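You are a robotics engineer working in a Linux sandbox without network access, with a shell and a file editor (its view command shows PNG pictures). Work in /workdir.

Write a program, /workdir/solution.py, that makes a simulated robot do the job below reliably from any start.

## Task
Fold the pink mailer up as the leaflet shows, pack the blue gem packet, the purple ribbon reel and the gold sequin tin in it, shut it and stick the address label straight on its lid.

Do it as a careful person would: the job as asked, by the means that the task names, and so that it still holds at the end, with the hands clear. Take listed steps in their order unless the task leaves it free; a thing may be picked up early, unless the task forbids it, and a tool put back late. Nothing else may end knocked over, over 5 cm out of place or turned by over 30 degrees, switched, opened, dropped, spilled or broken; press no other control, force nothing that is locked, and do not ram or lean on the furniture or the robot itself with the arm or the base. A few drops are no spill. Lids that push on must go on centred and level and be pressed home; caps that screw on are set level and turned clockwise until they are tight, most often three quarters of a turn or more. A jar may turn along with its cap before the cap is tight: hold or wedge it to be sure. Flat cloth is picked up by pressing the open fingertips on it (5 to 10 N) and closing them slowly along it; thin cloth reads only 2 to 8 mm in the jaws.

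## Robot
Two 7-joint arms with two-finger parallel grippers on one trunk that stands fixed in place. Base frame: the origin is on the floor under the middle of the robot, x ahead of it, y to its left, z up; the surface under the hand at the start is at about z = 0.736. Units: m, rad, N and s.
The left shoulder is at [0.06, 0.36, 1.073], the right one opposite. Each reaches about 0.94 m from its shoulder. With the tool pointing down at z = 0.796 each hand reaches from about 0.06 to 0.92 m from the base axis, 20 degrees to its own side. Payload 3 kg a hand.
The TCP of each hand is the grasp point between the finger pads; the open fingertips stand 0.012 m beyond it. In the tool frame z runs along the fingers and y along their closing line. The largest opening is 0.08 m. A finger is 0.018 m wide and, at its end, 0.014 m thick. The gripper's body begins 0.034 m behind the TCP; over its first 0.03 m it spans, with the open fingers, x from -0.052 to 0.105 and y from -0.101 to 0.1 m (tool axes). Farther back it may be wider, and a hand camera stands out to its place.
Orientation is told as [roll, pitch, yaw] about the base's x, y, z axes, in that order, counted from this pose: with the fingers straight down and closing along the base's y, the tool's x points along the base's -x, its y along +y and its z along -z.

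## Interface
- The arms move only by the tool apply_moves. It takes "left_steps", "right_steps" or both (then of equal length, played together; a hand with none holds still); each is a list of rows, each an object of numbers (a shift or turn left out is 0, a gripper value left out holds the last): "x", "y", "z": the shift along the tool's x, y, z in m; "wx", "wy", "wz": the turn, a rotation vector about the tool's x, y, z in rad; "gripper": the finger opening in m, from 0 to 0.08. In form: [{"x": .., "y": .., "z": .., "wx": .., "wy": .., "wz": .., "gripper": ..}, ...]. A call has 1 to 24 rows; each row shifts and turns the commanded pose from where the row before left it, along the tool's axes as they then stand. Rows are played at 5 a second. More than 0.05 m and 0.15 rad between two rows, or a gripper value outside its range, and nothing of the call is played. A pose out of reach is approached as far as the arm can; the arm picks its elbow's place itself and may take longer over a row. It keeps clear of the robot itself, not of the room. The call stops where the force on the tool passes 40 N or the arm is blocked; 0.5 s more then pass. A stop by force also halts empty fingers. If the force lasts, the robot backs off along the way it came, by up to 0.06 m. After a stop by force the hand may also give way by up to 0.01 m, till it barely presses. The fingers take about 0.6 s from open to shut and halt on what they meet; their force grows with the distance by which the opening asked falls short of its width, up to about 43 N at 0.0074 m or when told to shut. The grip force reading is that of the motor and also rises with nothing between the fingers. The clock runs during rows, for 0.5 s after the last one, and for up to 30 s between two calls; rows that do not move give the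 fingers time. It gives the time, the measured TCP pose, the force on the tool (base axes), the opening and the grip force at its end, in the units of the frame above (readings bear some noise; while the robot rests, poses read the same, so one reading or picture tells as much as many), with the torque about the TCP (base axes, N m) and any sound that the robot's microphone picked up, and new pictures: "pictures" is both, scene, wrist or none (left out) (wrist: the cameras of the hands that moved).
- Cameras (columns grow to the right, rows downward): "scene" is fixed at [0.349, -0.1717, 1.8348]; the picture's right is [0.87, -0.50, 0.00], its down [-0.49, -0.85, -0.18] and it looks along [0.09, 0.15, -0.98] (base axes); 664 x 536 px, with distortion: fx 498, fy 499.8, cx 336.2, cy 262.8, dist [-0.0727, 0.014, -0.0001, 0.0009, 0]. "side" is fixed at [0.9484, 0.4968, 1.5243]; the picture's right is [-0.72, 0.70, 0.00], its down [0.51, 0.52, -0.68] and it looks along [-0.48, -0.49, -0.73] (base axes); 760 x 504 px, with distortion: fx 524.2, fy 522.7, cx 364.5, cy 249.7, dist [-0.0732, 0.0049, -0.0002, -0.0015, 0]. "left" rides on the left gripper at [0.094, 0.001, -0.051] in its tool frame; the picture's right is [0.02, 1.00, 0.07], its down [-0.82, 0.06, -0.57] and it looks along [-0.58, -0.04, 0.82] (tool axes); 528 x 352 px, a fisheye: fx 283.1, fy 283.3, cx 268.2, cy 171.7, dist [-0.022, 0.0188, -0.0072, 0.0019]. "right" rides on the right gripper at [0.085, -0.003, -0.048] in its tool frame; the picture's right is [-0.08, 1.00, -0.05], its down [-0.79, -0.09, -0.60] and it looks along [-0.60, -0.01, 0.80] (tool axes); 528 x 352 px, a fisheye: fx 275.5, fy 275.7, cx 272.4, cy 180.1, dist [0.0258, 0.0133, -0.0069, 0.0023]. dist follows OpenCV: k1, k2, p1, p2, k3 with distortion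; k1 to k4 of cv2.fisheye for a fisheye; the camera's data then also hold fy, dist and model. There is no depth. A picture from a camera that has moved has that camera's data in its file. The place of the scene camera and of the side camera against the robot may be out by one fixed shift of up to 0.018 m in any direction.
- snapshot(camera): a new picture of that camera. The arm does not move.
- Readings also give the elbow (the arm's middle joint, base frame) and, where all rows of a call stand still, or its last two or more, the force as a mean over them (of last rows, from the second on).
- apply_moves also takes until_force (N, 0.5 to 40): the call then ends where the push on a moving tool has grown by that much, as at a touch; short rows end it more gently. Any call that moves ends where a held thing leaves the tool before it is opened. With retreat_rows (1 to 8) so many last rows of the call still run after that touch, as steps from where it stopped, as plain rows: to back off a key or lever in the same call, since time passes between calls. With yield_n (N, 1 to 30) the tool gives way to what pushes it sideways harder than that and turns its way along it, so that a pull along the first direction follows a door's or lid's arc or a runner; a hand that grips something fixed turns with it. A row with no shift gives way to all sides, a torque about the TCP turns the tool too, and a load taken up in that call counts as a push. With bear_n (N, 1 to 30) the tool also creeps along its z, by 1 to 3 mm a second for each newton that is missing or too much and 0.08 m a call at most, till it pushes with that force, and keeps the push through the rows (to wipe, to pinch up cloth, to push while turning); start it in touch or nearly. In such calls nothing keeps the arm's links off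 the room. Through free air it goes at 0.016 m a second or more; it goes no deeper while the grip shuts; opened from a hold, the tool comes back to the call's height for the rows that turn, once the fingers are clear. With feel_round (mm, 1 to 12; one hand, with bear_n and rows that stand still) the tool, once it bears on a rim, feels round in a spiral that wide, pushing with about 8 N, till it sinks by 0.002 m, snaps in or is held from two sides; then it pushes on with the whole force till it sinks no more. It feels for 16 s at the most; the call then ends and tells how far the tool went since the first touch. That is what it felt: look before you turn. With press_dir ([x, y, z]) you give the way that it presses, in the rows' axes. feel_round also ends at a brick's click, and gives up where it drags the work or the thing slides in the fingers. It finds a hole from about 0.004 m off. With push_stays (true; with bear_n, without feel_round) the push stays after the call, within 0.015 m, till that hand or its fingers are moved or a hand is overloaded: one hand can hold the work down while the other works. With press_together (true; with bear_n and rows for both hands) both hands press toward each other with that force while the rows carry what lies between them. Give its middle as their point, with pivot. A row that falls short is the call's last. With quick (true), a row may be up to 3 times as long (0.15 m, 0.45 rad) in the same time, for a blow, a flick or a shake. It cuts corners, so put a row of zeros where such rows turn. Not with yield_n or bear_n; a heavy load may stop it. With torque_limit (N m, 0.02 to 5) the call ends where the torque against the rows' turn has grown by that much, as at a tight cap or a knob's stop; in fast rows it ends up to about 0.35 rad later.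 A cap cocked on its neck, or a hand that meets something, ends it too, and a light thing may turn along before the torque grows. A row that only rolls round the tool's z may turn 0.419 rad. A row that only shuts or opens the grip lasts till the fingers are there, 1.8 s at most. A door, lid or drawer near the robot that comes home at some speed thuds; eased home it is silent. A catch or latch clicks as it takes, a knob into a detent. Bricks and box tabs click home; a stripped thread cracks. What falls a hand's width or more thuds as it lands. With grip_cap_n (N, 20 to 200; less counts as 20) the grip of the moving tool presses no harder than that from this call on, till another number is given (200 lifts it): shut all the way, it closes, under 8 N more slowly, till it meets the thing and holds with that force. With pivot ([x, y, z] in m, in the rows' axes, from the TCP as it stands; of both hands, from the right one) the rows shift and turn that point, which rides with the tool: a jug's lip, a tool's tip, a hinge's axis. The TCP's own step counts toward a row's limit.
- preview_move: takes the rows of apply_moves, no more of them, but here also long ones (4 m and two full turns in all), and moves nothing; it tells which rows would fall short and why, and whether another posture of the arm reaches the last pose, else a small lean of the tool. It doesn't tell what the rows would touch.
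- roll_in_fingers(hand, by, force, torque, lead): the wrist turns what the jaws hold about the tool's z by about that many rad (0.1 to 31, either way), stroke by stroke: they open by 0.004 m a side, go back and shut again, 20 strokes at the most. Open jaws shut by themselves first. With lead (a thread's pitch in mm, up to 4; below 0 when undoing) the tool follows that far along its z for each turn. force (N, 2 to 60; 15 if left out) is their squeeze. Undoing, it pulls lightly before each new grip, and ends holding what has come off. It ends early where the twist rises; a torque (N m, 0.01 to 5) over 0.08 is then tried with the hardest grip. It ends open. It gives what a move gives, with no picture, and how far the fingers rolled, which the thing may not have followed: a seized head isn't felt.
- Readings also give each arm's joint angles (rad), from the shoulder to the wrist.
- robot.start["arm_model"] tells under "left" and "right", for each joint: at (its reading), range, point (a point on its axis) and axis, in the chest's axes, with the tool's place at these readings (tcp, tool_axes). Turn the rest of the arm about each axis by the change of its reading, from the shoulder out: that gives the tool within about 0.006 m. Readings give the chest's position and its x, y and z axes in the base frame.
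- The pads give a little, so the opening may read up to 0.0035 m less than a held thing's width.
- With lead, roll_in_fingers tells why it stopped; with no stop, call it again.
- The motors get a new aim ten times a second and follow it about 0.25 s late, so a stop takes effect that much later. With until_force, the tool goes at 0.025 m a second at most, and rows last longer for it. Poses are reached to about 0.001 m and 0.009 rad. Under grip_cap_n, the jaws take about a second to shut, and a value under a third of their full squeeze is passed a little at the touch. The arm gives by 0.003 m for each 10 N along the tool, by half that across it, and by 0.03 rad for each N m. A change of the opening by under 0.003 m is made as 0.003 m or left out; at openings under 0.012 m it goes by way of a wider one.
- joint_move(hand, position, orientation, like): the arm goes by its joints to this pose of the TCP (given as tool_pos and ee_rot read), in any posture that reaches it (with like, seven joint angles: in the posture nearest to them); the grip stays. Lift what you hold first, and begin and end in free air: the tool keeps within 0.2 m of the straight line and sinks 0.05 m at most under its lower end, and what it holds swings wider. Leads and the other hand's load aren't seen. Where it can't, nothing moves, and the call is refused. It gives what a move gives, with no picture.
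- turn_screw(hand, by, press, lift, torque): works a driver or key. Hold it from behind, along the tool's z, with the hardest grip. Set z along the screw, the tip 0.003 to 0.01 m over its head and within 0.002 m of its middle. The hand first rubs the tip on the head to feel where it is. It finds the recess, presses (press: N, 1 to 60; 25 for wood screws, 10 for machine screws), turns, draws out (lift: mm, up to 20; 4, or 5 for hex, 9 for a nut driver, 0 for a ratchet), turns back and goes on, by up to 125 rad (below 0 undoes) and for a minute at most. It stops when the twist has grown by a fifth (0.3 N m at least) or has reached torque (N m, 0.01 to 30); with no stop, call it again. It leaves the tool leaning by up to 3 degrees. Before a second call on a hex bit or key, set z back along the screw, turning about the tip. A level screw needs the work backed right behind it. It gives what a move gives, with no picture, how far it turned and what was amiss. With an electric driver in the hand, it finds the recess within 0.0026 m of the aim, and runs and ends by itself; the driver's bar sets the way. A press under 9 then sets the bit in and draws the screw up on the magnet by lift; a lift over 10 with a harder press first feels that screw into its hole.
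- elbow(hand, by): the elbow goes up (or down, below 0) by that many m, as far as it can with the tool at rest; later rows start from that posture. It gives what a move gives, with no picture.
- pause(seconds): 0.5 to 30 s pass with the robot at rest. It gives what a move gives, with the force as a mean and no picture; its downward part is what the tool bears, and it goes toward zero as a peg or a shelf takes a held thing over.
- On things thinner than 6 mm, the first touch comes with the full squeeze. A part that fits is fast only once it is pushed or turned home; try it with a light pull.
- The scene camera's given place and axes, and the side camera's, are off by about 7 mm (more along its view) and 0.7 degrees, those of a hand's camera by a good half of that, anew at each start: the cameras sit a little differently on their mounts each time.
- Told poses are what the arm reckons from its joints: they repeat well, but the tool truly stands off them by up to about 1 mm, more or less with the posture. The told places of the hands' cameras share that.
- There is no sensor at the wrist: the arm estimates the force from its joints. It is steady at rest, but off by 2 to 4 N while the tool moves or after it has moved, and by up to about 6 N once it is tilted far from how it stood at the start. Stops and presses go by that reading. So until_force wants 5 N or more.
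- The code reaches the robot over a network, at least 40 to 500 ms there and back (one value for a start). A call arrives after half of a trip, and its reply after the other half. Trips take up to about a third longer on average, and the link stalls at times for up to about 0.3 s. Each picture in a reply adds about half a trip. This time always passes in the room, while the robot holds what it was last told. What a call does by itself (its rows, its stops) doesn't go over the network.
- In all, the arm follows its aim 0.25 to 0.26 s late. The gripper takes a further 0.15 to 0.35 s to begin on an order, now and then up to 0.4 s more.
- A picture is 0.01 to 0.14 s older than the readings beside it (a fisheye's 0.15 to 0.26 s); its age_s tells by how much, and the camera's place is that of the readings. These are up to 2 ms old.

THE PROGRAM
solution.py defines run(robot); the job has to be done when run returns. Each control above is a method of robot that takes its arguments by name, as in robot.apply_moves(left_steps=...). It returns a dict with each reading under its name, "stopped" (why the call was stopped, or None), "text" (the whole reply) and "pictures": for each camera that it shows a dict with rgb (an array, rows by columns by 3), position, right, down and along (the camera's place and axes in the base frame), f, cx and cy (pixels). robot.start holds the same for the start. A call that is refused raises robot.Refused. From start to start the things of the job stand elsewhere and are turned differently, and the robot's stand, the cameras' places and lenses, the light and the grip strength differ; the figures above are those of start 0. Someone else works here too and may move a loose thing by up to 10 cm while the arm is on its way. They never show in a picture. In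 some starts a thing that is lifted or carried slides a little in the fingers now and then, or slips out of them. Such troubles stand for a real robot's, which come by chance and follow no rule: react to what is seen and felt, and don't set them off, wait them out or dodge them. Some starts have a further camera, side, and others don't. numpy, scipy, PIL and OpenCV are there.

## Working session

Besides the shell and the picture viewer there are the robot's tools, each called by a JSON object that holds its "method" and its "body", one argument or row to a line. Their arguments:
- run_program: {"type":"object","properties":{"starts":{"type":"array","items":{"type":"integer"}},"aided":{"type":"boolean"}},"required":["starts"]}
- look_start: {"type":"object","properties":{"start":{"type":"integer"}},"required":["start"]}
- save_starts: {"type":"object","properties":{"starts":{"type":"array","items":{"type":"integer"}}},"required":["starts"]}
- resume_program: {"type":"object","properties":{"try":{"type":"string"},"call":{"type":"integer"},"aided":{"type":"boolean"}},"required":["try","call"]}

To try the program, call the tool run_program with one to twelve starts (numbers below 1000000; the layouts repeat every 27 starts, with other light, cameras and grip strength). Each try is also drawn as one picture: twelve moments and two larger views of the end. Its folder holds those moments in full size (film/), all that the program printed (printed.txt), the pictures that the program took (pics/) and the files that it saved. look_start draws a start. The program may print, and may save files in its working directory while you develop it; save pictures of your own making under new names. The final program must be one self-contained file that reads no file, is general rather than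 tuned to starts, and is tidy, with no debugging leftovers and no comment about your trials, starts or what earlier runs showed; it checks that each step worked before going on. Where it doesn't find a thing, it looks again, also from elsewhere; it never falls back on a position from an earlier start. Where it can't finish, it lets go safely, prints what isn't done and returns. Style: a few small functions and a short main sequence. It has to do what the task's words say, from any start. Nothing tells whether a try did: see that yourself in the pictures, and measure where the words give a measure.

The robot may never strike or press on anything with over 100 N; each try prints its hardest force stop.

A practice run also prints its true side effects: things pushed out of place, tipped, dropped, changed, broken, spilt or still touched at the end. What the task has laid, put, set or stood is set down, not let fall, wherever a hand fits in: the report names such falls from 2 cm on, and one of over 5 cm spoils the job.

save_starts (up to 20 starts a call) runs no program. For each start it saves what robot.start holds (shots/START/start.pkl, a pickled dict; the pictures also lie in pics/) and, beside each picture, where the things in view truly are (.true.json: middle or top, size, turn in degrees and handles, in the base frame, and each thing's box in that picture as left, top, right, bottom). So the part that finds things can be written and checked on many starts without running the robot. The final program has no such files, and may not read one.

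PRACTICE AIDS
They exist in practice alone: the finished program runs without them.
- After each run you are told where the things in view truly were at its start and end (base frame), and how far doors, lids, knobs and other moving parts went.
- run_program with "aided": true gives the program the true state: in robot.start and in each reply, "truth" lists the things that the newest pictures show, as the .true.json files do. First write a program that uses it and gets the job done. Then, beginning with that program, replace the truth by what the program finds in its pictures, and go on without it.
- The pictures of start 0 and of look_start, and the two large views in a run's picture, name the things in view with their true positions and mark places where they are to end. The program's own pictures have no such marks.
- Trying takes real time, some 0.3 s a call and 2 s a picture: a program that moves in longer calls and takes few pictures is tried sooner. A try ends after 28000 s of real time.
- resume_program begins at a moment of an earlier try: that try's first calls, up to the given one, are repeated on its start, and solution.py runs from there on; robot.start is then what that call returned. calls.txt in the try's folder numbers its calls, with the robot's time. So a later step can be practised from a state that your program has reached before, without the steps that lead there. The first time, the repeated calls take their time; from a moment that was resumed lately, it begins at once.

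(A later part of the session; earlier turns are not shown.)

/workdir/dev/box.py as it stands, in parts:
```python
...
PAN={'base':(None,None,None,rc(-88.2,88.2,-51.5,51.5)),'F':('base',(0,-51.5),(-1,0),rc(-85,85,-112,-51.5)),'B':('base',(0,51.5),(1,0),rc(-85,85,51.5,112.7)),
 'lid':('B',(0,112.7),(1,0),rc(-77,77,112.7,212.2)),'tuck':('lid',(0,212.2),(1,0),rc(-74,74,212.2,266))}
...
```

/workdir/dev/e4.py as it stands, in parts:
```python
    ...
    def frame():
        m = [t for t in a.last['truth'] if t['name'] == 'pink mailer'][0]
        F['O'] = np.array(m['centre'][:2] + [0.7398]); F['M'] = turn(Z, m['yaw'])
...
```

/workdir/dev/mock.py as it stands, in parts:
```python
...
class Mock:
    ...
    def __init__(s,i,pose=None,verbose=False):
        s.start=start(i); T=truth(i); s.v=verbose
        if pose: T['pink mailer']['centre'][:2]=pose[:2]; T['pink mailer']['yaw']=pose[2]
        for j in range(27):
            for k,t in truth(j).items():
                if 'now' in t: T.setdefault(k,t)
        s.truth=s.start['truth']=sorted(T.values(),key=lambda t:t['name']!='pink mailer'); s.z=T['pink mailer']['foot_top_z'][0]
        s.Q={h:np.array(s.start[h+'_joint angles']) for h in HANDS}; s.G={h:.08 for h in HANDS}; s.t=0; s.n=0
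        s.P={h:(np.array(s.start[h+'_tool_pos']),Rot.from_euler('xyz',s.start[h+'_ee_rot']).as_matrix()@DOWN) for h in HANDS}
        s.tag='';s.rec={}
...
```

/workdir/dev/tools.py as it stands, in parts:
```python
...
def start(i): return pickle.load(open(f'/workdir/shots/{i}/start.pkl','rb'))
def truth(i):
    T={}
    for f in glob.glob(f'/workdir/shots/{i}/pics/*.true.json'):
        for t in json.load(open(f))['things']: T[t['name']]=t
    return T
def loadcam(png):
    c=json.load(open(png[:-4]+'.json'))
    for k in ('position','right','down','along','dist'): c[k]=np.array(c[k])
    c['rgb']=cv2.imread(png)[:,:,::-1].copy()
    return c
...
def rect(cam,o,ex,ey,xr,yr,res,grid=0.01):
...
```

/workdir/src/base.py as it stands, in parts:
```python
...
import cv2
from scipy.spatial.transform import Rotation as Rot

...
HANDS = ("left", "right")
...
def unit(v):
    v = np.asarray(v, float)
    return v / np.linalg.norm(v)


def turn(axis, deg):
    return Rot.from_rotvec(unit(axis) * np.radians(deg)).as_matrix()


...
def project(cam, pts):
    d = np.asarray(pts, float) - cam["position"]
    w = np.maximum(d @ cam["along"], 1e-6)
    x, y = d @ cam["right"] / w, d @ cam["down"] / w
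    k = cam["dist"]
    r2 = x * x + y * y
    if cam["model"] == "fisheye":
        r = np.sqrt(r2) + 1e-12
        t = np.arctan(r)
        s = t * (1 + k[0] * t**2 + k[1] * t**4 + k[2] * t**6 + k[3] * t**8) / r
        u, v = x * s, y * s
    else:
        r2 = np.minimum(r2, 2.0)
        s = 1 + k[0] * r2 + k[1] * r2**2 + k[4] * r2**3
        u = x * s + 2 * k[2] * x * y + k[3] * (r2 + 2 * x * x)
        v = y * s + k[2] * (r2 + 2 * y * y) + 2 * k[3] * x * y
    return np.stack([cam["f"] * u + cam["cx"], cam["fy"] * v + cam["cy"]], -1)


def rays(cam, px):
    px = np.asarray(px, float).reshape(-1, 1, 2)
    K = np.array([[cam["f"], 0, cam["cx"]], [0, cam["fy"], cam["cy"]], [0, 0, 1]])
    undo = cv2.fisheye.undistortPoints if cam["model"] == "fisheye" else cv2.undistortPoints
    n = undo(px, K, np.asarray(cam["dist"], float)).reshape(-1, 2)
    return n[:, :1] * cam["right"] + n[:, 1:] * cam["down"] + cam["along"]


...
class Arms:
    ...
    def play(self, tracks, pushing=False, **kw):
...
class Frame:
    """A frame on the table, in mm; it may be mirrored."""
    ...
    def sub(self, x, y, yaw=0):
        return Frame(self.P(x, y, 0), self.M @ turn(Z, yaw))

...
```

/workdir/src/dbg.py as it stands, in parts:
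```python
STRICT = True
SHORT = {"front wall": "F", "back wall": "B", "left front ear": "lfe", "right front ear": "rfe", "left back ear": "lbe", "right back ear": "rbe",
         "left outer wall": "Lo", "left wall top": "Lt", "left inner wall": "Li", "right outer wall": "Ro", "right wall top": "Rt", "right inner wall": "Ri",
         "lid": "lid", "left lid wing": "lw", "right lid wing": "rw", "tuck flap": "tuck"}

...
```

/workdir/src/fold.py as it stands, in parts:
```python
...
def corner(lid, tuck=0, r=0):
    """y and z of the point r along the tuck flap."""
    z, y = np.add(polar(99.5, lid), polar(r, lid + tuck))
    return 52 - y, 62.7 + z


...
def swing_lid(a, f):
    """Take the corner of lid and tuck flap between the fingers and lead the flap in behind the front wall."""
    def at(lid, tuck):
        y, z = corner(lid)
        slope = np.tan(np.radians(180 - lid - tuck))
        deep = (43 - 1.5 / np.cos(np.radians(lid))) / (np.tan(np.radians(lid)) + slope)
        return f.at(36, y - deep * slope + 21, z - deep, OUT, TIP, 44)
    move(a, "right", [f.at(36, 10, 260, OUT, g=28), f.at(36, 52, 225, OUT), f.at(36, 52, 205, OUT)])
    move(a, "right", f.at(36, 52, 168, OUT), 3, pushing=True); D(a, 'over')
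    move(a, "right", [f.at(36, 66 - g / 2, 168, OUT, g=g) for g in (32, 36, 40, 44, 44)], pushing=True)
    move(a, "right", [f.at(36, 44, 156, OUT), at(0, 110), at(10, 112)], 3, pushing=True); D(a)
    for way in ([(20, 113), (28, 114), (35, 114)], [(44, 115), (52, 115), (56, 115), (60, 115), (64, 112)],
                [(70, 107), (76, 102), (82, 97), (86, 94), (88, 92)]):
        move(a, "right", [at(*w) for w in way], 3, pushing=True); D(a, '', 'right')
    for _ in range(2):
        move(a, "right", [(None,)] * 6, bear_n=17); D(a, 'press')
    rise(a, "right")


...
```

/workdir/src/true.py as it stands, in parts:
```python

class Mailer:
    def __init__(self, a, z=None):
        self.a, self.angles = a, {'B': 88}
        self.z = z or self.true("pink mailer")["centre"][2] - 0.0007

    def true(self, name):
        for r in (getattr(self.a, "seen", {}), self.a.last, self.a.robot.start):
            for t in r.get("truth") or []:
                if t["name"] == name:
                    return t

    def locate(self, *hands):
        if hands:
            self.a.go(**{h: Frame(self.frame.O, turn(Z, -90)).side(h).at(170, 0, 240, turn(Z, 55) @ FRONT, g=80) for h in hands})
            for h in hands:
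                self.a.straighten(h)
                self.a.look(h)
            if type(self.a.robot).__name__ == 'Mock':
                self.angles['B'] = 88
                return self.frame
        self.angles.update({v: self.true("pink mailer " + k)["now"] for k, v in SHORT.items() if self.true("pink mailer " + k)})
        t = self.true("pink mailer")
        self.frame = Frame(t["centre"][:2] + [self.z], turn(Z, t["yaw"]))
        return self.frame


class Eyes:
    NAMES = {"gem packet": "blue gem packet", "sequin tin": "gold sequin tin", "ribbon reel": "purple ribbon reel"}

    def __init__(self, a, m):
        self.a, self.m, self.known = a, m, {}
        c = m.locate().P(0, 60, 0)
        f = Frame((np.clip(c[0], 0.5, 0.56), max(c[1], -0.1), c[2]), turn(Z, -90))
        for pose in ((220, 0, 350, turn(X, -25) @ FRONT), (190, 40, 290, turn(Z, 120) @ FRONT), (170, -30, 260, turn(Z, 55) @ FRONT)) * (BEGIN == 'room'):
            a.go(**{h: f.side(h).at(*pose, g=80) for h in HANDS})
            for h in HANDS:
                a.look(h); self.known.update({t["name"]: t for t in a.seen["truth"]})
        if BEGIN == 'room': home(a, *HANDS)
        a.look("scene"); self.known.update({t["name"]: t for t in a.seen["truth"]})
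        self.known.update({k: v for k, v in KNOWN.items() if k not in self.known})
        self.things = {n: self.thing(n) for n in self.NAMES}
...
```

View /workdir/v/a.png

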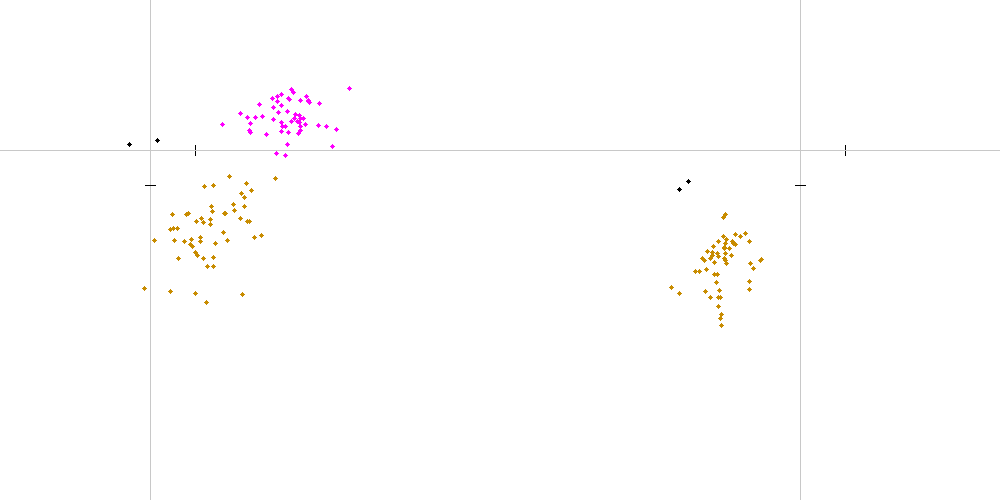

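```bash
cd /workdir && python - <<'EOF'
import sys; sys.path.insert(0,'dev')
from tools import *
from box import PAN
cam=loadcam('runs/068_start10/pics/096_right.png'); M=turn(Z,-89.3); o=np.array([.558,.06,.738])
im=rect(cam,o,M[:,0],M[:,1],(-.03,.23),(-.125,.28),.0004,grid=0)
for k,v in PAN.items():
    P=np.array(v[3]); cv2.polylines(im,[np.c_[(P[:,0]+30)/.4,(280-P[:,1])/.4].astype(np.int32)],True,(255,0,0),1)
cv2.imwrite('v/a.png',np.rot90(im,-1))
EOF
```

```text
(no output)
```

View /workdir/v/a.png

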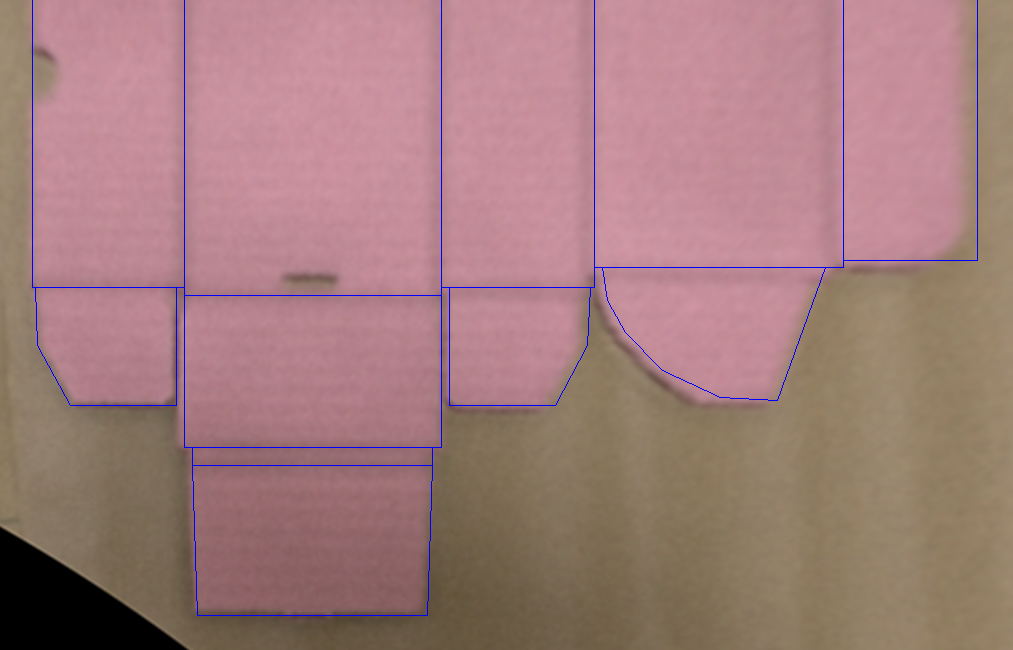

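```bash
cd /workdir && cat > src/see.py <<'EOF'


def box(x0, x1, y0, y1):
    return [(x0, y0), (x1, y0), (x1, y1), (x0, y1)]


def mirrored(half):
    return half + [(-x, y) for x, y in half[::-1]]


def blank():
    """The panels of the flat mailer in mm: parent, a point of the crease, the crease's direction, outline."""
    ear = [(85, 54.5), (132, 54.5), (132, 97), (108, 110), (85, 111)]
    wing = [(77, 116), (90, 118), (103, 125), (118, 140), (129, 163), (130, 186), (77, 205)]
    panels = {"base": (None, (0, 0), X, box(-88.2, 88.2, -51.5, 51.5)),
              "front": ("base", (0, -51.5), -X, mirrored([(5, -103), (11, -112), (85, -112), (85, -51.5)])),
              "back": ("base", (0, 51.5), X, box(-85, 85, 51.5, 112.7)),
              "lid": ("back", (0, 112.7), X, box(-77, 77, 112.7, 212.2)),
              "tuck": ("lid", (0, 212.2), X, mirrored([(74, 212.2), (74, 250), (69, 261), (58, 266)]))}
    for hand, s in zip(HANDS, (-1, 1)):
        for name, parent, outline in (("front ear", "front", [(x, -y) for x, y in ear]), ("back ear", "back", ear), ("wing", "lid", wing),
                                      ("outer", "base", box(88.2, 149.3, -52, 52)),
                                      ("top", hand + " outer", box(149.3, 156.1, -48.6, 48.6)),
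                                      ("inner", hand + " top", [(156.1, -48.6), (215.5, -46), (215.5, 46), (156.1, 48.6)])):
            panels[f"{hand} {name}"] = parent, (s * outline[0][0], 0), -s * Y, [(s * x, y) for x, y in outline]
    return panels


def rim(outline, pitch=6):
    """Points along an outline, clear of its corners, with their outward normals."""
    corners = np.float32(outline)
    sense = np.sign(cv2.contourArea(corners, True))
    rows = []
    for p, q in zip(corners, np.roll(corners, -1, 0)):
        along = unit(q - p)
        for t in np.linspace(0, 1, 2 + int(np.linalg.norm(q - p) / pitch))[1:-1]:
            rows.append([(*(p + t * (q - p)), 0, 1), (sense * along[1], -sense * along[0], 0, 0)])
    return np.array(rows)


PANELS = blank()
OUTLINES = [rim(p[3]) for p in PANELS.values()]
CORNERS = [np.array([(*np.add(p, t * np.subtract(q, p)), 0, 1) for p, q in zip(o, o[1:] + o[:1]) for t in np.arange(4) / 4])
           for *_, o in PANELS.values()]


def placed(frame, angles):
    """For each panel, the matrix that takes its middle plane from the flat blank to the base frame."""
    T = {None: np.c_[frame.M / 1000, frame.P(0, 0, 1.5)]}
    for name, (parent, (x, y), axis, _) in PANELS.items():
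        A, R = T[parent][:, :3], cv2.Rodrigues(axis * np.radians(angles.get(name, 0)))[0]
        T[name] = np.c_[A @ R, T[parent][:, 3] + (A - A @ R) @ (x, y, 0)]
    return np.array([T[name] for name in PANELS])


def sample(image, px):
    px = np.float32(px)
    return cv2.remap(image, px[..., 0], px[..., 1], cv2.INTER_LINEAR)


def chroma(rgb):
    """Red and blue against green, as logarithms."""
    log = np.log(rgb + 8)
    return log[..., 0::2] - log[..., 1:2]


class Shot:
    """A picture of a hand's camera, with its colours balanced and its place corrected."""

    def __init__(self, eyes, hand, told, pose, opening):
        self.eyes, self.hand, self.told, self.pose = eyes, hand, told, pose
        rows, columns = np.indices(told["rgb"].shape[:2])
        self.free = np.float32(np.hypot(columns - told["cx"], rows - told["cy"]) < told["f"])
        for s in (-1, 1):
            finger = [(x, s * (opening * 500 + y), z) for x in (-13, 13) for y, z in ((-4, 15), (19, 15), (45, -20), (45, -45), (-4, -45))]
            cv2.fillConvexPoly(self.free, cv2.convexHull(np.int32(project(told, pose[0] + np.dot(finger, pose[1].T) / 1000))), 0)
        self.free = cv2.erode(self.free, np.ones((15, 15)))
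        self.balance()

    def balance(self):
        self.rgb = cv2.GaussianBlur(np.float32(self.told["rgb"] * self.eyes.gain[self.hand]), (0, 0), 0.7)
        self.chroma = chroma(self.rgb)
        self.pink = self.chroma.sum(2) / PINK.sum()

    def camera(self, mount=None):
        mount = self.eyes.mount[self.hand] if mount is None else mount
        R = self.pose[1]
        tilt = cv2.Rodrigues(R @ np.radians(mount[3:]))[0]
        return dict(self.told, position=self.told["position"] + R @ mount[:3] / 1000, **{k: tilt @ self.told[k] for k in ("right", "down", "along")})


PINK = np.float32((0.25, 0.095))


def from_above(shots, image, f, half, pitch):
    """What each shot shows on the plane of f, as a map whose columns run along its x, and how far it shows it."""
    x, y = np.meshgrid(*(np.arange(-h, h + pitch / 2, pitch) for h in half))
    pts = f.O + (x[..., None] * f.M[:, 0] + y[..., None] * f.M[:, 1]) / 1000
    pxs = [project(s.camera(), pts) for s in shots]
    return np.array([sample(image(s), px) for s, px in zip(shots, pxs)]), np.array([sample(s.free, px) > 0.99 for s, px in zip(shots, pxs)]), pts


def blend(maps, shown):
    shown = shown.reshape(shown.shape + (1,) * (maps.ndim - 3))
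    return np.float32((maps * shown).sum(0) / np.maximum(shown.sum(0), 1))


def best_match(picture, pts, pitch, parts, yaws):
    """The place and turn at which a pattern of weighted outlines, each painted over those before, fits a map best."""
    r = int(max(np.linalg.norm(o, axis=1).max() for o, _ in parts) / pitch) + 1
    picture = np.pad(picture, r)
    found = []
    for yaw in yaws:
        pattern = np.zeros((2 * r + 1, 2 * r + 1), np.float32)
        for outline, weight in parts:
            cv2.fillPoly(pattern, [np.int32(16 * (np.dot(outline, turn(Z, yaw)[:2, :2].T) / pitch + r))], weight, shift=4)
        _, score, _, (column, row) = cv2.minMaxLoc(cv2.matchTemplate(picture, pattern / abs(pattern).sum(), cv2.TM_CCORR))
        found.append((score, Frame(pts[row, column], turn(Z, yaw))))
    return max(found, key=lambda f: f[0])


def find_steps(image, px, normals, reach):
    """Where the image falls most steeply along each normal, with its values before and after."""
    t = np.arange(-reach - 3, reach + 3.1, 0.5)
    profile = sample(image, px[:, None] + t[:, None] * normals[:, None])
    fall = -gaussian_filter1d(profile, 2, axis=1, order=1)
    i, rows = 6 + (fall * np.exp(-(t / reach / 2) ** 2))[:, 6:-6].argmax(1), np.arange(len(px))
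    before, peak, after = (fall[rows, i + k] for k in (-1, 0, 1))
    shift = t[i] + np.clip((after - before) / np.maximum(2 * peak - before - after, 1e-9), -1, 1) / 4
    return px + shift[:, None] * normals, profile[rows, i - 6], profile[rows, i + 6]


def silhouette(cam, T, scale=1):
    mask = np.zeros([int(n * scale) for n in cam["rgb"].shape[:2]], np.uint8)
    px = np.int32(16 * ((project(cam, np.vstack([c @ t.T for c, t in zip(CORNERS, T)])) + 0.5) * scale - 0.5))
    for polygon in np.split(px, np.cumsum([len(c) for c in CORNERS])[:-1]):
        cv2.fillPoly(mask, [polygon], 1, shift=4)
    return mask


def card_edges(shot, T, reach):
    """Points of the model's silhouette, paired with where the pink ends in the picture; also the share that was found."""
    cam = shot.camera()
    panel = np.repeat(np.arange(len(T)), [len(o) for o in OUTLINES])
    flat, outward = np.vstack(OUTLINES).transpose(1, 0, 2)
    p, out, face = np.einsum("nij,nj->ni", T[panel], flat), np.einsum("nij,nj->ni", T[panel], outward), T[panel, :, 2]
    sight = (cam["position"] - p) / np.linalg.norm(cam["position"] - p, axis=1)[:, None]
    facing = (face * sight).sum(1) * 1000
    flat[:, 2] = 1.5 * np.sign(facing) * ((out * sight).sum(1) < 0)
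    p = p + flat[:, 2:3] * face
    px = project(cam, p)
    normals = (project(cam, p + np.cross(out, face) * 1000) - px)[:, ::-1] * (1, -1)
    normals *= (np.sign((normals * (project(cam, p + out) - px)).sum(1)) / (np.linalg.norm(normals, axis=1) + 1e-9))[:, None]
    probes = px[:, None] + np.array([-4, -2, 2.5, 4, 6])[:, None] * normals[:, None]
    inside = sample(silhouette(cam, T), probes) > 0
    seen = (inside == (1, 1, 0, 0, 0)).all(1) & (sample(shot.free, probes) > 0.99).all(1) & (abs(facing) > 0.1)
    edge, before, after = find_steps(np.minimum(shot.pink, 1.3), px, normals, reach)
    ok = seen & (before > 0.6) & (after < 0.5) & (before - after > 0.45)
    return (panel[ok], flat[ok], edge[ok], normals[ok]), seen.sum()


def edge_errors(cam, T, edges):
    panel, flat, edge, normals = edges
    return ((project(cam, np.einsum("nij,nj->ni", T[panel], flat)) - edge) * normals).sum(1)


def solve(errors, spread):
    """The small changes, in units of their spread, that best remove the errors, of which some may be wild."""
    def residuals(v):
        e = errors(v * spread)
        return np.r_[np.sign(e) * np.sqrt(np.log1p((e / 0.7) ** 2)), 1.5 * v]
    return least_squares(residuals, np.zeros(len(spread)), method="lm", diff_step=1e-4, ftol=1e-4).x * spread
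EOF
cat > dev/offline.py <<'EOF'
"""Pictures of a run with the hand's pose and the truth."""
import sys,glob,json,importlib.util
sys.path.insert(0,'/workdir/dev')
import numpy as np, cv2
from scipy.spatial.transform import Rotation as Rot
from tools import loadcam,start,truth
def module(*names):
    g={}
    exec(compile(''.join(open('/workdir/src/%s.py'%n).read() for n in names),'mod','exec'),g); return g
DOWN=np.diag([-1.,1,-1])
def pose(r,h): return np.array(r[h+'_tool_pos']),Rot.from_euler('xyz',r[h+'_ee_rot']).as_matrix()@DOWN
def pictures(run):
    d=glob.glob('/workdir/runs/%s*'%run)[0]; L=[json.loads(l) for l in open(d+'/log.txt')]
    files=[f for f in sorted(glob.glob(d+'/pics/*.png'),key=lambda f:int(f.split('/')[-1].split('_')[0])) if '/000_' not in f]; out={}; T={}; last=None
    files=files[len(files)-sum(n=='snapshot' for n,_,_ in L):]
    for i,(n,kw,r) in enumerate(L):
        T=dict(T,**{t['name']:t for t in r.get('truth') or []})
        if 'left_tool_pos' in r: last=r
        if n=='snapshot':
            f=files.pop(0); h=kw['camera']; assert h in f
            if h!='scene': out[int(f.split('/')[-1].split('_')[0])]=dict(hand=h,told=loadcam(f),pose=pose(last,h),opening=last[h+'_gripper_width']),T,i
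    return out
EOF
sed -i 's/^from scipy.spatial.transform import Rotation as Rot/from scipy.ndimage import gaussian_filter1d\nfrom scipy.optimize import least_squares\nfrom scipy.spatial.transform import Rotation as Rot/' src/base.py
cat > dev/v1.py <<'EOF'
from offline import *
import time
globals().update(module('base','see'))
class E: gain={h:np.ones(3) for h in HANDS}; mount={h:np.zeros(6) for h in HANDS}
P=pictures(sys.argv[1]); keys=list(P)[:6]; shots=[Shot(E,**P[k][0]) for k in keys]; tm=P[keys[0]][1]['pink mailer']
for h in HANDS:
    c=np.vstack([cv2.blur(s.chroma,(7,7))[(s.free>0)&(s.rgb[...,1]>40)] for s in shots if s.hand==h]); s_=c.sum(1)
    r,b=np.exp(PINK-np.median(c[s_>np.percentile(s_,96)-.08],0)); E.gain[h]=np.array([r,1,b])
for s in shots: s.balance()
t0=time.time()
maps,shown,pts=from_above(shots,lambda s:np.clip(2*s.pink-1,-1,1),Frame((.55,0,.74),np.eye(3)),(450,600),4)
sc,f=best_match(blend(maps,shown),pts,4,[(box(-235,235,-130,285),-1)]+[(p[3],1) for p in PANELS.values()],range(0,360,4)); print(sc,f.O,f.yaw,tm['centre'],tm['yaw'],time.time()-t0)
for it,reach in enumerate((14,8,4,3,3,3)):
    zs=10
    if it>=4: f.O[2]=tm['foot_top_z'][0]; zs=.01
    ed=[card_edges(s,placed(f,{}),reach) for s in shots]
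    def fr(v): return Frame(f.P(*v[:3]),f.M@turn(Z,v[3]))
    def err(v):
        T=placed(fr(v),{}); mt=dict(zip(HANDS,v[5:].reshape(2,6)))
        return np.concatenate([edge_errors(s.camera(mt[s.hand]),T,e[0])+v[4] for s,e in zip(shots,ed)])
    v=solve(err,np.r_[20,20,zs,5,.5,[3,3,3,.4,.4,.4]*2]); e=err(v); f=fr(v); E.mount=dict(zip(HANDS,v[5:].reshape(2,6)))
    print(reach,f.O.round(4),round(f.yaw,2),v[4:].round(2),len(e),sum(x[1] for x in ed),np.median(abs(e)).round(2),round(time.time()-t0,1))
# residual outline
im=np.full((1000,1100,3),255,np.uint8)
for p in PANELS.values(): cv2.polylines(im,[np.int32(np.array(p[3])*(2.4,-2.4)+(550,680))],True,(200,200,200))
T=placed(f,{})
for s,(e,_) in zip(shots,ed):
    cam=s.camera(); d=rays(cam,e[2]-v[4]*e[3]); q=cam['position']+d*((f.O[2]+(1.5+e[1][:,2:3])/1000-cam['position'][2])/d[:,2:]); q=((q-f.O)@f.M*1000)[:,:2]; q=e[1][:,:2]+4*(q-e[1][:,:2])
    for x in q: cv2.circle(im,tuple(np.int32(x*(2.4,-2.4)+(550,680))),1,(255,0,0) if s.hand=='left' else (0,0,255),-1)
cv2.imwrite('/workdir/v/a.png',im)
EOF
python dev/v1.py 064; python dev/v1.py 068
```

```text
0.9258079528808594 [ 0.528 -0.02   0.74 ] -91.99999999999999 [0.526, -0.018, 0.74] -92.0 0.14597606658935547
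14 [ 0.5273 -0.018   0.7392] -91.65 [ 0.24 -0.78 -2.03  4.08  0.03 -0.12 -0.01 -4.57  1.47  5.5   0.03 -0.45
 -0.5 ] 1264 1268 0.3 0.2
8 [ 0.5274 -0.018   0.7392] -91.65 [ 0.25 -0.86 -1.96  3.94  0.04 -0.11 -0.   -4.64  1.44  5.41  0.03 -0.44
 -0.51] 1278 1278 0.29 0.3
4 [ 0.5274 -0.018   0.7392] -91.65 [ 0.25 -0.86 -1.95  3.93  0.04 -0.11 -0.   -4.66  1.41  5.4   0.03 -0.44
 -0.51] 1281 1281 0.3 0.4
3 [ 0.5274 -0.018   0.7392] -91.65 [ 0.25 -0.87 -1.95  3.92  0.04 -0.11 -0.   -4.65  1.41  5.4   0.03 -0.44
 -0.51] 1281 1281 0.3 0.5
3 [ 0.5273 -0.018   0.739 ] -91.65 [ 0.25 -0.85 -2.    4.17  0.04 -0.11 -0.   -4.59  1.45  5.67  0.03 -0.45
 -0.5 ] 1281 1281 0.29 0.6
3 [ 0.5273 -0.018   0.739 ] -91.65 [ 0.25 -0.85 -1.99  4.17  0.04 -0.12 -0.01 -4.62  1.44  5.65  0.03 -0.44
 -0.5 ] 1281 1281 0.29 0.7
0.9039689302444458 [ 0.62  -0.016  0.74 ] 64.0 [0.619, -0.013, 0.736] 63.0 0.11503267288208008
14 [ 0.6177 -0.0132  0.7331] 63.36 [ 2.600e-01 -4.500e+00  7.000e-02  1.071e+01  1.000e-02  2.000e-01
 -8.000e-02  3.110e+00  1.330e+00  7.600e-01  4.700e-01 -5.100e-01
 -4.600e-01] 1282 1300 0.36 0.2
8 [ 0.6177 -0.0131  0.7332] 63.35 [ 2.800e-01 -4.390e+00  1.500e-01  1.054e+01  1.000e-02  2.000e-01
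 -8.000e-02  3.120e+00  1.250e+00  3.500e-01  4.700e-01 -4.900e-01
 -4.600e-01] 1300 1302 0.35 0.3
4 [ 0.6177 -0.0131  0.7332] 63.35 [ 2.800e-01 -4.380e+00  1.800e-01  1.053e+01  1.000e-02  2.000e-01
 -8.000e-02  3.110e+00  1.250e+00  3.600e-01  4.700e-01 -4.900e-01
 -4.500e-01] 1303 1303 0.35 0.4
3 [ 0.6177 -0.0131  0.7331] 63.35 [ 2.800e-01 -4.390e+00  1.600e-01  1.053e+01  1.000e-02  2.000e-01
 -8.000e-02  3.130e+00  1.260e+00  3.900e-01  4.700e-01 -4.900e-01
 -4.500e-01] 1303 1303 0.35 0.4
3 [ 0.6179 -0.0132  0.735 ] 63.35 [ 0.27 -4.46  0.31  8.55  0.    0.23 -0.05  2.88  0.99 -1.75  0.47 -0.42
 -0.48] 1299 1301 0.35 0.5
3 [ 0.618  -0.0132  0.735 ] 63.35 [ 0.28 -4.47  0.29  8.44 -0.    0.23 -0.05  2.9   1.   -1.82  0.47 -0.42
 -0.48] 1306 1307 0.37 0.6
```

View /workdir/v/a.png

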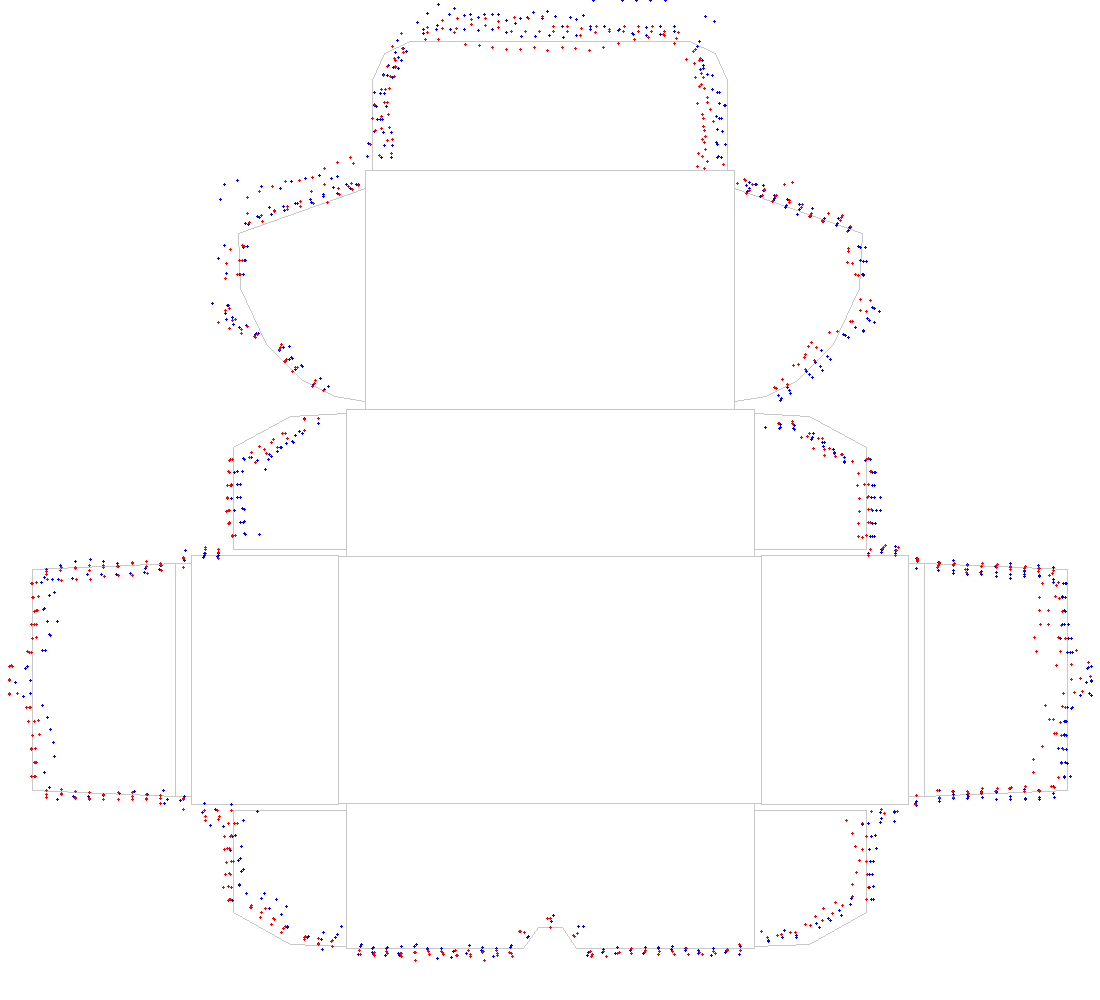

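```bash
cd /workdir && cat > dev/v2.py <<'EOF'
from offline import *
G=module('base','see'); globals().update(G); np.set_printoptions(suppress=True,linewidth=200)
def calib(run,n):
    class E: gain={h:np.ones(3) for h in HANDS}; mount={h:np.zeros(6) for h in HANDS}
    P=pictures(run); keys=list(P)[:6]; shots=[Shot(E,**P[k][0]) for k in keys]; tm=P[keys[0]][1]['pink mailer']
    st=start(n); shots+=[Shot(E,h,st['pictures'][h],pose(st,h),.08) for h in HANDS]
    for h in HANDS:
        c=np.vstack([cv2.blur(s.chroma,(7,7))[(s.free>0)&(s.rgb[...,1]>40)] for s in shots if s.hand==h]); s_=c.sum(1)
        r,b=np.exp(PINK-np.median(c[s_>np.percentile(s_,96)-.08],0)); E.gain[h]=np.array([r,1,b])
    for s in shots: s.balance()
    f=Frame(np.array(tm['centre'])-[0,0,.001],turn(Z,tm['yaw']))
    for reach in (14,6,3):
        ed=[card_edges(s,placed(f,{}),reach) for s in shots]
        def fr(v): return Frame(f.P(*v[:3]),f.M@turn(Z,v[3]))
        def err(v):
            T=placed(fr(v),{}); mt=dict(zip(HANDS,v[5:].reshape(2,6)))
            return np.concatenate([edge_errors(s.camera(mt[s.hand]),T,e[0])+v[4] for s,e in zip(shots,ed)])
        v=solve(err,np.r_[20,20,.01,5,.5,[3,3,5,.4,.4,.4]*2]); e=err(v); f=fr(v); E.mount=dict(zip(HANDS,v[5:].reshape(2,6)))
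    print(run,((f.O-tm['centre'])@f.M*1000).round(1),round(f.yaw-tm['yaw'],2),v[4:].round(2),np.median(abs(e)).round(2))
    out=[]
    for s,(e,_) in zip(shots,ed):
        cam=s.camera(); d=rays(cam,e[2]-v[4]*e[3]); q=cam['position']+d*((f.O[2]+(1.5+e[1][:,2:3])/1000-cam['position'][2])/d[:,2:]); q=((q-f.O)@f.M*1000)[:,:2]
        A=np.vstack(OUTLINES); nn=A[[np.abs(A[:,0,:2]-p).sum(1).argmin() for p in e[1][:,:2]],1,:2]
        tan=((d@f.M)[:,:2]*nn).sum(1)/-d[:,2]
        out.append(np.c_[e[0],e[1][:,:2],nn,((q-e[1][:,:2])*nn).sum(1),tan])
    return np.vstack(out)
D=np.vstack([calib(*a.split(':')) for a in sys.argv[1:]])
D[:,3]*=np.sign(D[:,1]); D[:,1]=abs(D[:,1]); names=[n.split(' ',1)[-1] if n.startswith(('left','right')) else n for n in PANELS]
keys=[(names[int(d[0])],round(d[3],2)+0,round(d[4],2)+0) for d in D]; U=sorted(set(keys)); A=np.c_[np.array([[k==u for u in U] for k in keys],float),np.maximum(D[:,6],0),np.minimum(D[:,6],0)]
x=least_squares(lambda x:A@x-D[:,5],np.zeros(A.shape[1]),loss='soft_l1',f_scale=.5).x; print('far, near per tan',x[-2:].round(2)); r=D[:,5]-A[:,-2:]@x[-2:]
for j,u in enumerate(U):
    k=A[:,j]>0; t=D[k,1]*-u[2]+D[k,2]*u[1]; o=np.argsort(t); n=max(1,len(o)//3); print(u[0],D[k][o[0],1:3].round(),D[k][o[-1],1:3].round(),k.sum(),np.round([np.median(r[k][o[:n]]),x[j],np.median(r[k][o[-n:]])],1))
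EOF
python dev/v2.py 064:15 068:10
```

```text
064 [-0.1  1.3 -1. ] 0.37 [ 0.29 -0.8  -2.44  3.89 -0.   -0.09 -0.02 -4.52  1.75  5.53  0.07 -0.44 -0.52] 0.31
068 [-0.6  0.8 -1. ] 0.32 [ 0.32 -4.38  0.61  8.06  0.03  0.26 -0.02  2.83  0.99 -2.25  0.45 -0.39 -0.45] 0.35
far, near per tan [-0.43  0.54]
back ear [102. 110.] [ 91. 111.] 48 [-1.1 -0.9 -0.8]
back ear [127. 100.] [113. 107.] 120 [-1.8 -1.6 -1.3]
back ear [132.  60.] [132.  92.] 208 [0.5 0.6 0.5]
front [   8. -108.] [   8. -108.] 26 [-1.  -0.8 -0.7]
front [   0. -103.] [  79. -112.] 318 [0.5 0.5 0.5]
front [  85. -106.] [  85. -106.] 1 [2.8 2.8 2.8]
front ear [  91. -111.] [ 102. -110.] 76 [-0.6 -0.7 -0.8]
front ear [ 113. -107.] [ 127. -100.] 100 [-1.3 -1.5 -1.7]
front ear [132. -92.] [132. -60.] 179 [0.5 0.4 0.3]
inner [162. -48.] [210. -46.] 220 [0.2 0.2 0.1]
inner [210.  46.] [162.  48.] 230 [-0.2 -0.1 -0.1]
inner [216. -40.] [216.  40.] 360 [-0.3  0.  -0.3]
lid [ 71. 212.] [ 71. 212.] 4 [2.6 1.9 1. ]
lid [ 77. 200.] [ 77. 206.] 32 [4.6 1.8 1.6]
outer [133. -52.] [144. -52.] 64 [0.9 1.  1. ]
outer [144.  52.] [133.  52.] 72 [0.8 0.6 0.7]
outer [149. -46.] [149. -46.] 3 [2.  3.9 4. ]
top [153. -49.] [153. -49.] 27 [0.6 0.6 0.4]
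top [153.  49.] [153.  49.] 28 [0.6 0.5 0.5]
tuck [ 52. 266.] [  0. 266.] 208 [1.2 1.2 1.1]
tuck [ 65. 263.] [ 62. 264.] 51 [-1.4 -0.8 -0.1]
tuck [ 72. 254.] [ 71. 257.] 54 [-2.1 -1.9 -1.8]
tuck [ 74. 218.] [ 74. 245.] 168 [-1.1 -1.2 -1.4]
wing [125. 188.] [ 82. 203.] 251 [1.  1.  0.9]
wing [ 94. 120.] [ 99. 123.] 46 [0.2 0.1 0.2]
wing [107. 129.] [114. 136.] 87 [-0.1 -0.2 -0.4]
wing [120. 145.] [127. 158.] 112 [0.8 1.6 2.1]
wing [129. 169.] [130. 180.] 82 [ 0.4 -0.  -0.4]
```

```bash
cd /workdir && python - <<'EOF'
s=open('src/see.py').read()
s=s.replace("ear = [(85, 54.5), (132, 54.5), (132, 97), (108, 110), (85, 111)]","ear = [(85, 54.5), (132.5, 54.5), (132.5, 94.7), (108, 109), (85, 110.3)]")
s=s.replace("(118, 140), (129, 163), (130, 186), (77, 205)]","(118, 140), (131, 163), (130, 187), (77, 206)]")
s=s.replace("[(5, -103), (11, -112), (85, -112), (85, -51.5)]","[(6, -102), (12, -112.3), (85, -112.3), (85, -51.5)]")
s=s.replace("[(74, 212.2), (74, 250), (69, 261), (58, 266)]","[(73, 212.2), (72.5, 250), (67, 261), (57, 267.4)]")
s=s.replace("box(88.2, 149.3, -52, 52)","box(88.2, 149.3, -52.8, 52.8)").replace("box(149.3, 156.1, -48.6, 48.6)","box(149.3, 156.1, -49, 49)")
s=s.replace("    flat[:, 2] = 1.5 * np.sign(facing) * ((out * sight).sum(1) < 0)\n","    flat[:, 2] = 0.8 * np.sign(facing)\n")
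s+='''

class Mailer:
    """The mailer's place and the angles of its creases, kept up to date from pictures."""

    def __init__(self, frame):
        self.frame = frame
        self.angles = dict.fromkeys(PANELS, 0.0)

    def changed(self, shift=(0, 0, 0), creases=(), by=()):
        return self.frame.sub(*shift), {**self.angles, **{c: self.angles[c] + d for c, d in zip(creases, by)}}

    def search(self, shots, play, reach):
        """Coarse fit: shift, turn and bend the model in turn, so that it covers the pink in the pictures."""
        def cover(state):
            T = placed(*state)
            return sum((silhouette(s.camera(), T, 0.5) * w).sum() for s, w in zip(shots, weights))
        weights = [cv2.resize(s.free * np.interp(s.pink, (0.4, 0.7), (-0.5, 1)), None, fx=0.5, fy=0.5, interpolation=cv2.INTER_AREA) for s in shots]
        steps = np.linspace(-1, 1, 9)
        for size, share in ((reach, 0.01), (reach / 2, 1), (12, 0.5), (6, 0.25)):
            for way in np.diag([size, size, size / 3]):
                self.frame, self.angles = max((self.changed(t * way) for t in steps), key=cover)
            for crease in (c for c in play if play[c] >= 5):
                best = max(steps * 2 * share, key=lambda t: cover(self.changed(creases=[crease], by=[t * play[crease]])) - 3 * abs(t))
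                self.angles[crease] += best * play[crease]

    def fit(self, shots, play):
        """Fine fit of the model's silhouette to the edges of the pink; gives the share of it that then lies on them."""
        start, change = Mailer(self.frame), np.zeros(3 + len(play))
        start.angles = self.angles

        def errors(v):
            T = placed(*start.changed(v[:3], play, v[3:]))
            return np.concatenate([edge_errors(s.camera(), T, e) + BLUR for s, (e, _) in zip(shots, edges)])
        for reach in (10, 5, 3):
            edges = [card_edges(s, placed(self.frame, self.angles), reach) for s in shots]
            change = solve(errors, np.r_[10, 10, 4, list(play.values())])
            self.frame, self.angles = start.changed(change[:3], play, change[3:])
        return (abs(errors(change)) < 1.5).sum() / max(40, sum(n for _, n in edges))


BLUR = 0.3
'''
open('src/see.py','w').write(s)
s=open('dev/v2.py').read()
s=s.replace("    out=[]\n","    if __name__!='__main__': return E\n    out=[]\n").replace("D=np.vstack([calib","if __name__!='__main__': sys.argv[1:]=sys.argv[1:]\nD=np.vstack([calib")
open('dev/v2lib.py','w').write(s[:s.index("if __name__!='__main__': sys.argv")])
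EOF
python dev/v2.py 064:15 068:10 | head -3
cat > dev/v3.py <<'EOF'
from v2lib import *
import time
NAMES={"front wall":"front","back wall":"back","lid":"lid","tuck flap":"tuck"}
for h in HANDS: NAMES.update({h+' '+a:h+' '+b for a,b in (("front ear","front ear"),("back ear","back ear"),("outer wall","outer"),("wall top","top"),("inner wall","inner"),("lid wing","wing"))})
E=calib('068',10); rng=np.random.default_rng(0); I=[]; A={}
for run in ('068','071','073'):
  for k,(kw,T,i) in pictures(run).items():
    A.update({v:T['pink mailer '+n]['now'] for n,v in NAMES.items() if 'pink mailer '+n in T})
    if abs(kw['pose'][0][2]-.7353-.252)>.003: continue
    s=Shot(E,**kw); tm=T['pink mailer']; f=Frame(tm['centre'][:2]+[.735],turn(Z,tm['yaw']))
    m=Mailer(f.sub(*rng.normal(0,1,3)*(8,8,2))); play={c:(8 if c=='back' else 4) if abs(v)>5 else 1.5 for c,v in A.items()}
    m.angles.update({c:v+rng.normal()*play[c]*.7 for c,v in A.items()}); t0=time.time()
    m.search([s],play,24); q=m.fit([s],play)
    print(k,s.hand[0],((m.frame.O-f.O)@f.M*1000).round(1)[:2],round(m.frame.yaw-f.yaw,1),'q%.2f'%q,{c:'%.0f/%.0f'%(m.angles[c],v) for c,v in A.items() if abs(m.angles[c]-v)>(5 if c not in('back','lid') else 1.2)},'%.1fs'%(time.time()-t0))
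    if k in (164,225,232,256,340,383,446,476,500):
        im=cv2.resize(np.uint8(np.clip(s.rgb,0,255))[:,:,::-1],None,fx=2,fy=2); Tm=placed(m.frame,m.angles); e,_=card_edges(s,Tm,3)
        for c,t in zip(CORNERS,Tm): cv2.polylines(im,[np.int32(project(s.camera(),c@t.T)*2+1)],True,(255,255,0))
        for p in e[2]: cv2.circle(im,tuple(np.int32(p*2+1)),2,(0,255,0),-1)
        c=np.int32(np.clip(e[2].mean(0)*2,230,(1056-230,704-230))); I.append(im[c[1]-230:c[1]+230,c[0]-230:c[0]+230])
cv2.imwrite('/workdir/v/a.png',np.vstack([np.hstack(I[i:i+3]) for i in (0,3,6)]))
EOF
python dev/v3.py
```

```text
064 [-0.1  1.1 -1. ] 0.35 [ 0.37 -0.69 -2.77  3.42 -0.07 -0.06 -0.03 -4.54  2.19  4.88  0.12 -0.38 -0.47] 0.16
068 [-0.6  0.5 -1. ] 0.33 [ 0.42 -4.4   0.54  7.73  0.01  0.3  -0.03  3.12  0.7  -2.11  0.42 -0.41 -0.42] 0.21
far, near per tan [-0.08 -0.17]
068 [-0.6  0.5 -1. ] 0.33 [ 0.42 -4.4   0.54  7.73  0.01  0.3  -0.03  3.12  0.7  -2.11  0.42 -0.41 -0.42] 0.21
72 l [0.1 0.5] -0.6 q0.97 {} 0.2s
75 r [-1.2 -1. ] -0.5 q1.00 {} 0.2s
95 l [-0.3 -0.1] -0.3 q0.98 {} 0.2s
96 r [ 0.8 -1.1] -0.3 q0.99 {} 0.1s
127 l [-0.2 -0.2] 0.1 q0.85 {} 0.2s
128 r [ 0.4 -1.4] 0.0 q0.88 {} 0.2s
163 l [-0.7 -0.2] -0.0 q0.99 {} 0.2s
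164 r [-0.1 -1. ] -0.0 q0.96 {} 0.2s
197 l [-0.2 -0.8] -0.2 q0.96 {'back': '-1/-0', 'lid': '2/0'} 0.2s
198 r [ 0.2 -1.6] -0.1 q0.98 {} 0.2s
225 l [-0.6  0.8] -0.3 q0.94 {} 0.2s
232 r [ 0.4 -1.8] 0.2 q0.95 {'right back ear': '96/87', 'lid': '2/-0'} 0.3s
235 r [ 0.2 -1.7] 0.3 q0.96 {'right back ear': '79/87', 'lid': '1/-0'} 0.2s
238 r [ 1.2 -1.1] 0.1 q0.92 {} 0.2s
256 r [ 1.9 -0.6] 0.1 q0.95 {'right outer': '47/55', 'right front ear': '82/90'} 0.2s
301 l [-0.1  1.9] 1.2 q0.95 {'right front ear': '79/89'} 0.2s
303 r [ 0.2 -0.6] 0.1 q0.95 {'lid': '-0/-1', 'right front ear': '82/89'} 0.2s
308 l [-0.6  2. ] 1.2 q0.96 {'back': '88/87'} 0.2s
339 l [1.5 2.3] 1.6 q0.94 {'left inner': '49/43'} 0.2s
375 l [-1.4  3.3] 1.9 q0.85 {'left back ear': '83/89', 'lid': '1/-1'} 0.2s
376 r [-0.1  0.8] -0.2 q0.95 {'lid': '2/-1'} 0.2s
383 l [-1.1  2.9] 1.8 q0.87 {'left front ear': '82/89', 'right outer': '83/90', 'lid': '0/-1'} 0.2s
384 r [-0.5 -0.1] -0.0 q0.97 {'left back ear': '95/89', 'right inner': '98/92', 'right front ear': '83/89'} 0.2s
404 l [-0.5  2.5] 1.0 q0.85 {'left back ear': '95/89', 'lid': '1/-1'} 0.2s
405 r [-0.  -0.5] -1.0 q0.97 {'left front ear': '84/89', 'right back ear': '83/89'} 0.2s
423 l [-0.2  0.4] -0.1 q0.86 {'lid': '1/-1'} 0.3s
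424 r [0.4 0.2] -0.9 q0.89 {'right front ear': '83/89'} 0.2s
445 l [-0.   2.6] 1.1 q0.85 {'left front ear': '82/89', 'back': '88/89', 'lid': '2/-1'} 0.2s
446 r [0.6 0.6] -1.0 q0.90 {'lid': '1/-1'} 0.2s
451 l [-0.5  3. ] 1.1 q0.89 {'left back ear': '83/89', 'lid': '1/-1'} 0.3s
461 l [-1.4  1.6] 1.4 q0.95 {} 0.2s
462 r [-0.   0.8] -0.5 q0.92 {'lid': '2/-1'} 0.2s
467 r [-0.2  0.3] -0.4 q0.93 {'left top': '83/90'} 0.2s
476 r [0.7 0.5] -0.7 q0.97 {'right front ear': '82/89'} 0.2s
487 r [-0.  0.] -0.8 q0.90 {'right front ear': '83/89'} 0.2s
500 l [-0.6  1.2] 0.1 q0.99 {'lid': '90/92'} 0.2s
501 r [ 0.3 -0. ] -0.9 q0.96 {'lid': '96/92', 'right front ear': '82/89'} 0.2s
531 l [-1.1  1.2] 0.1 q0.97 {'right inner': '87/93', 'lid': '95/92'} 0.2s
533 r [0.2 0.1] -0.8 q0.98 {'left back ear': '95/90', 'lid': '89/92', 'right front ear': '82/89'} 0.2sTraceback (most recent call last):
  File "/workdir/dev/v3.py", line 20, in <module>
    cv2.imwrite('/workdir/v/a.png',np.vstack([np.hstack(I[i:i+3]) for i in (0,3,6)]))
                                   ~~~~~~~~~^^^^^^^^^^^^^^^^^^^^^^^^^^^^^^^^^^^^^^^^
    return _nx.concatenate(arrs, 0, dtype=dtype, casting=casting)
           ~~~~~~~~~~~~~~~^^^^^^^^^^^^^^^^^^^^^^^^^^^^^^^^^^^^^^^
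ValueError: all the input array dimensions except for the concatenation axis must match exactly, but along dimension 1, the array at index 0 has size 1380 and the array at index 2 has size 920
```

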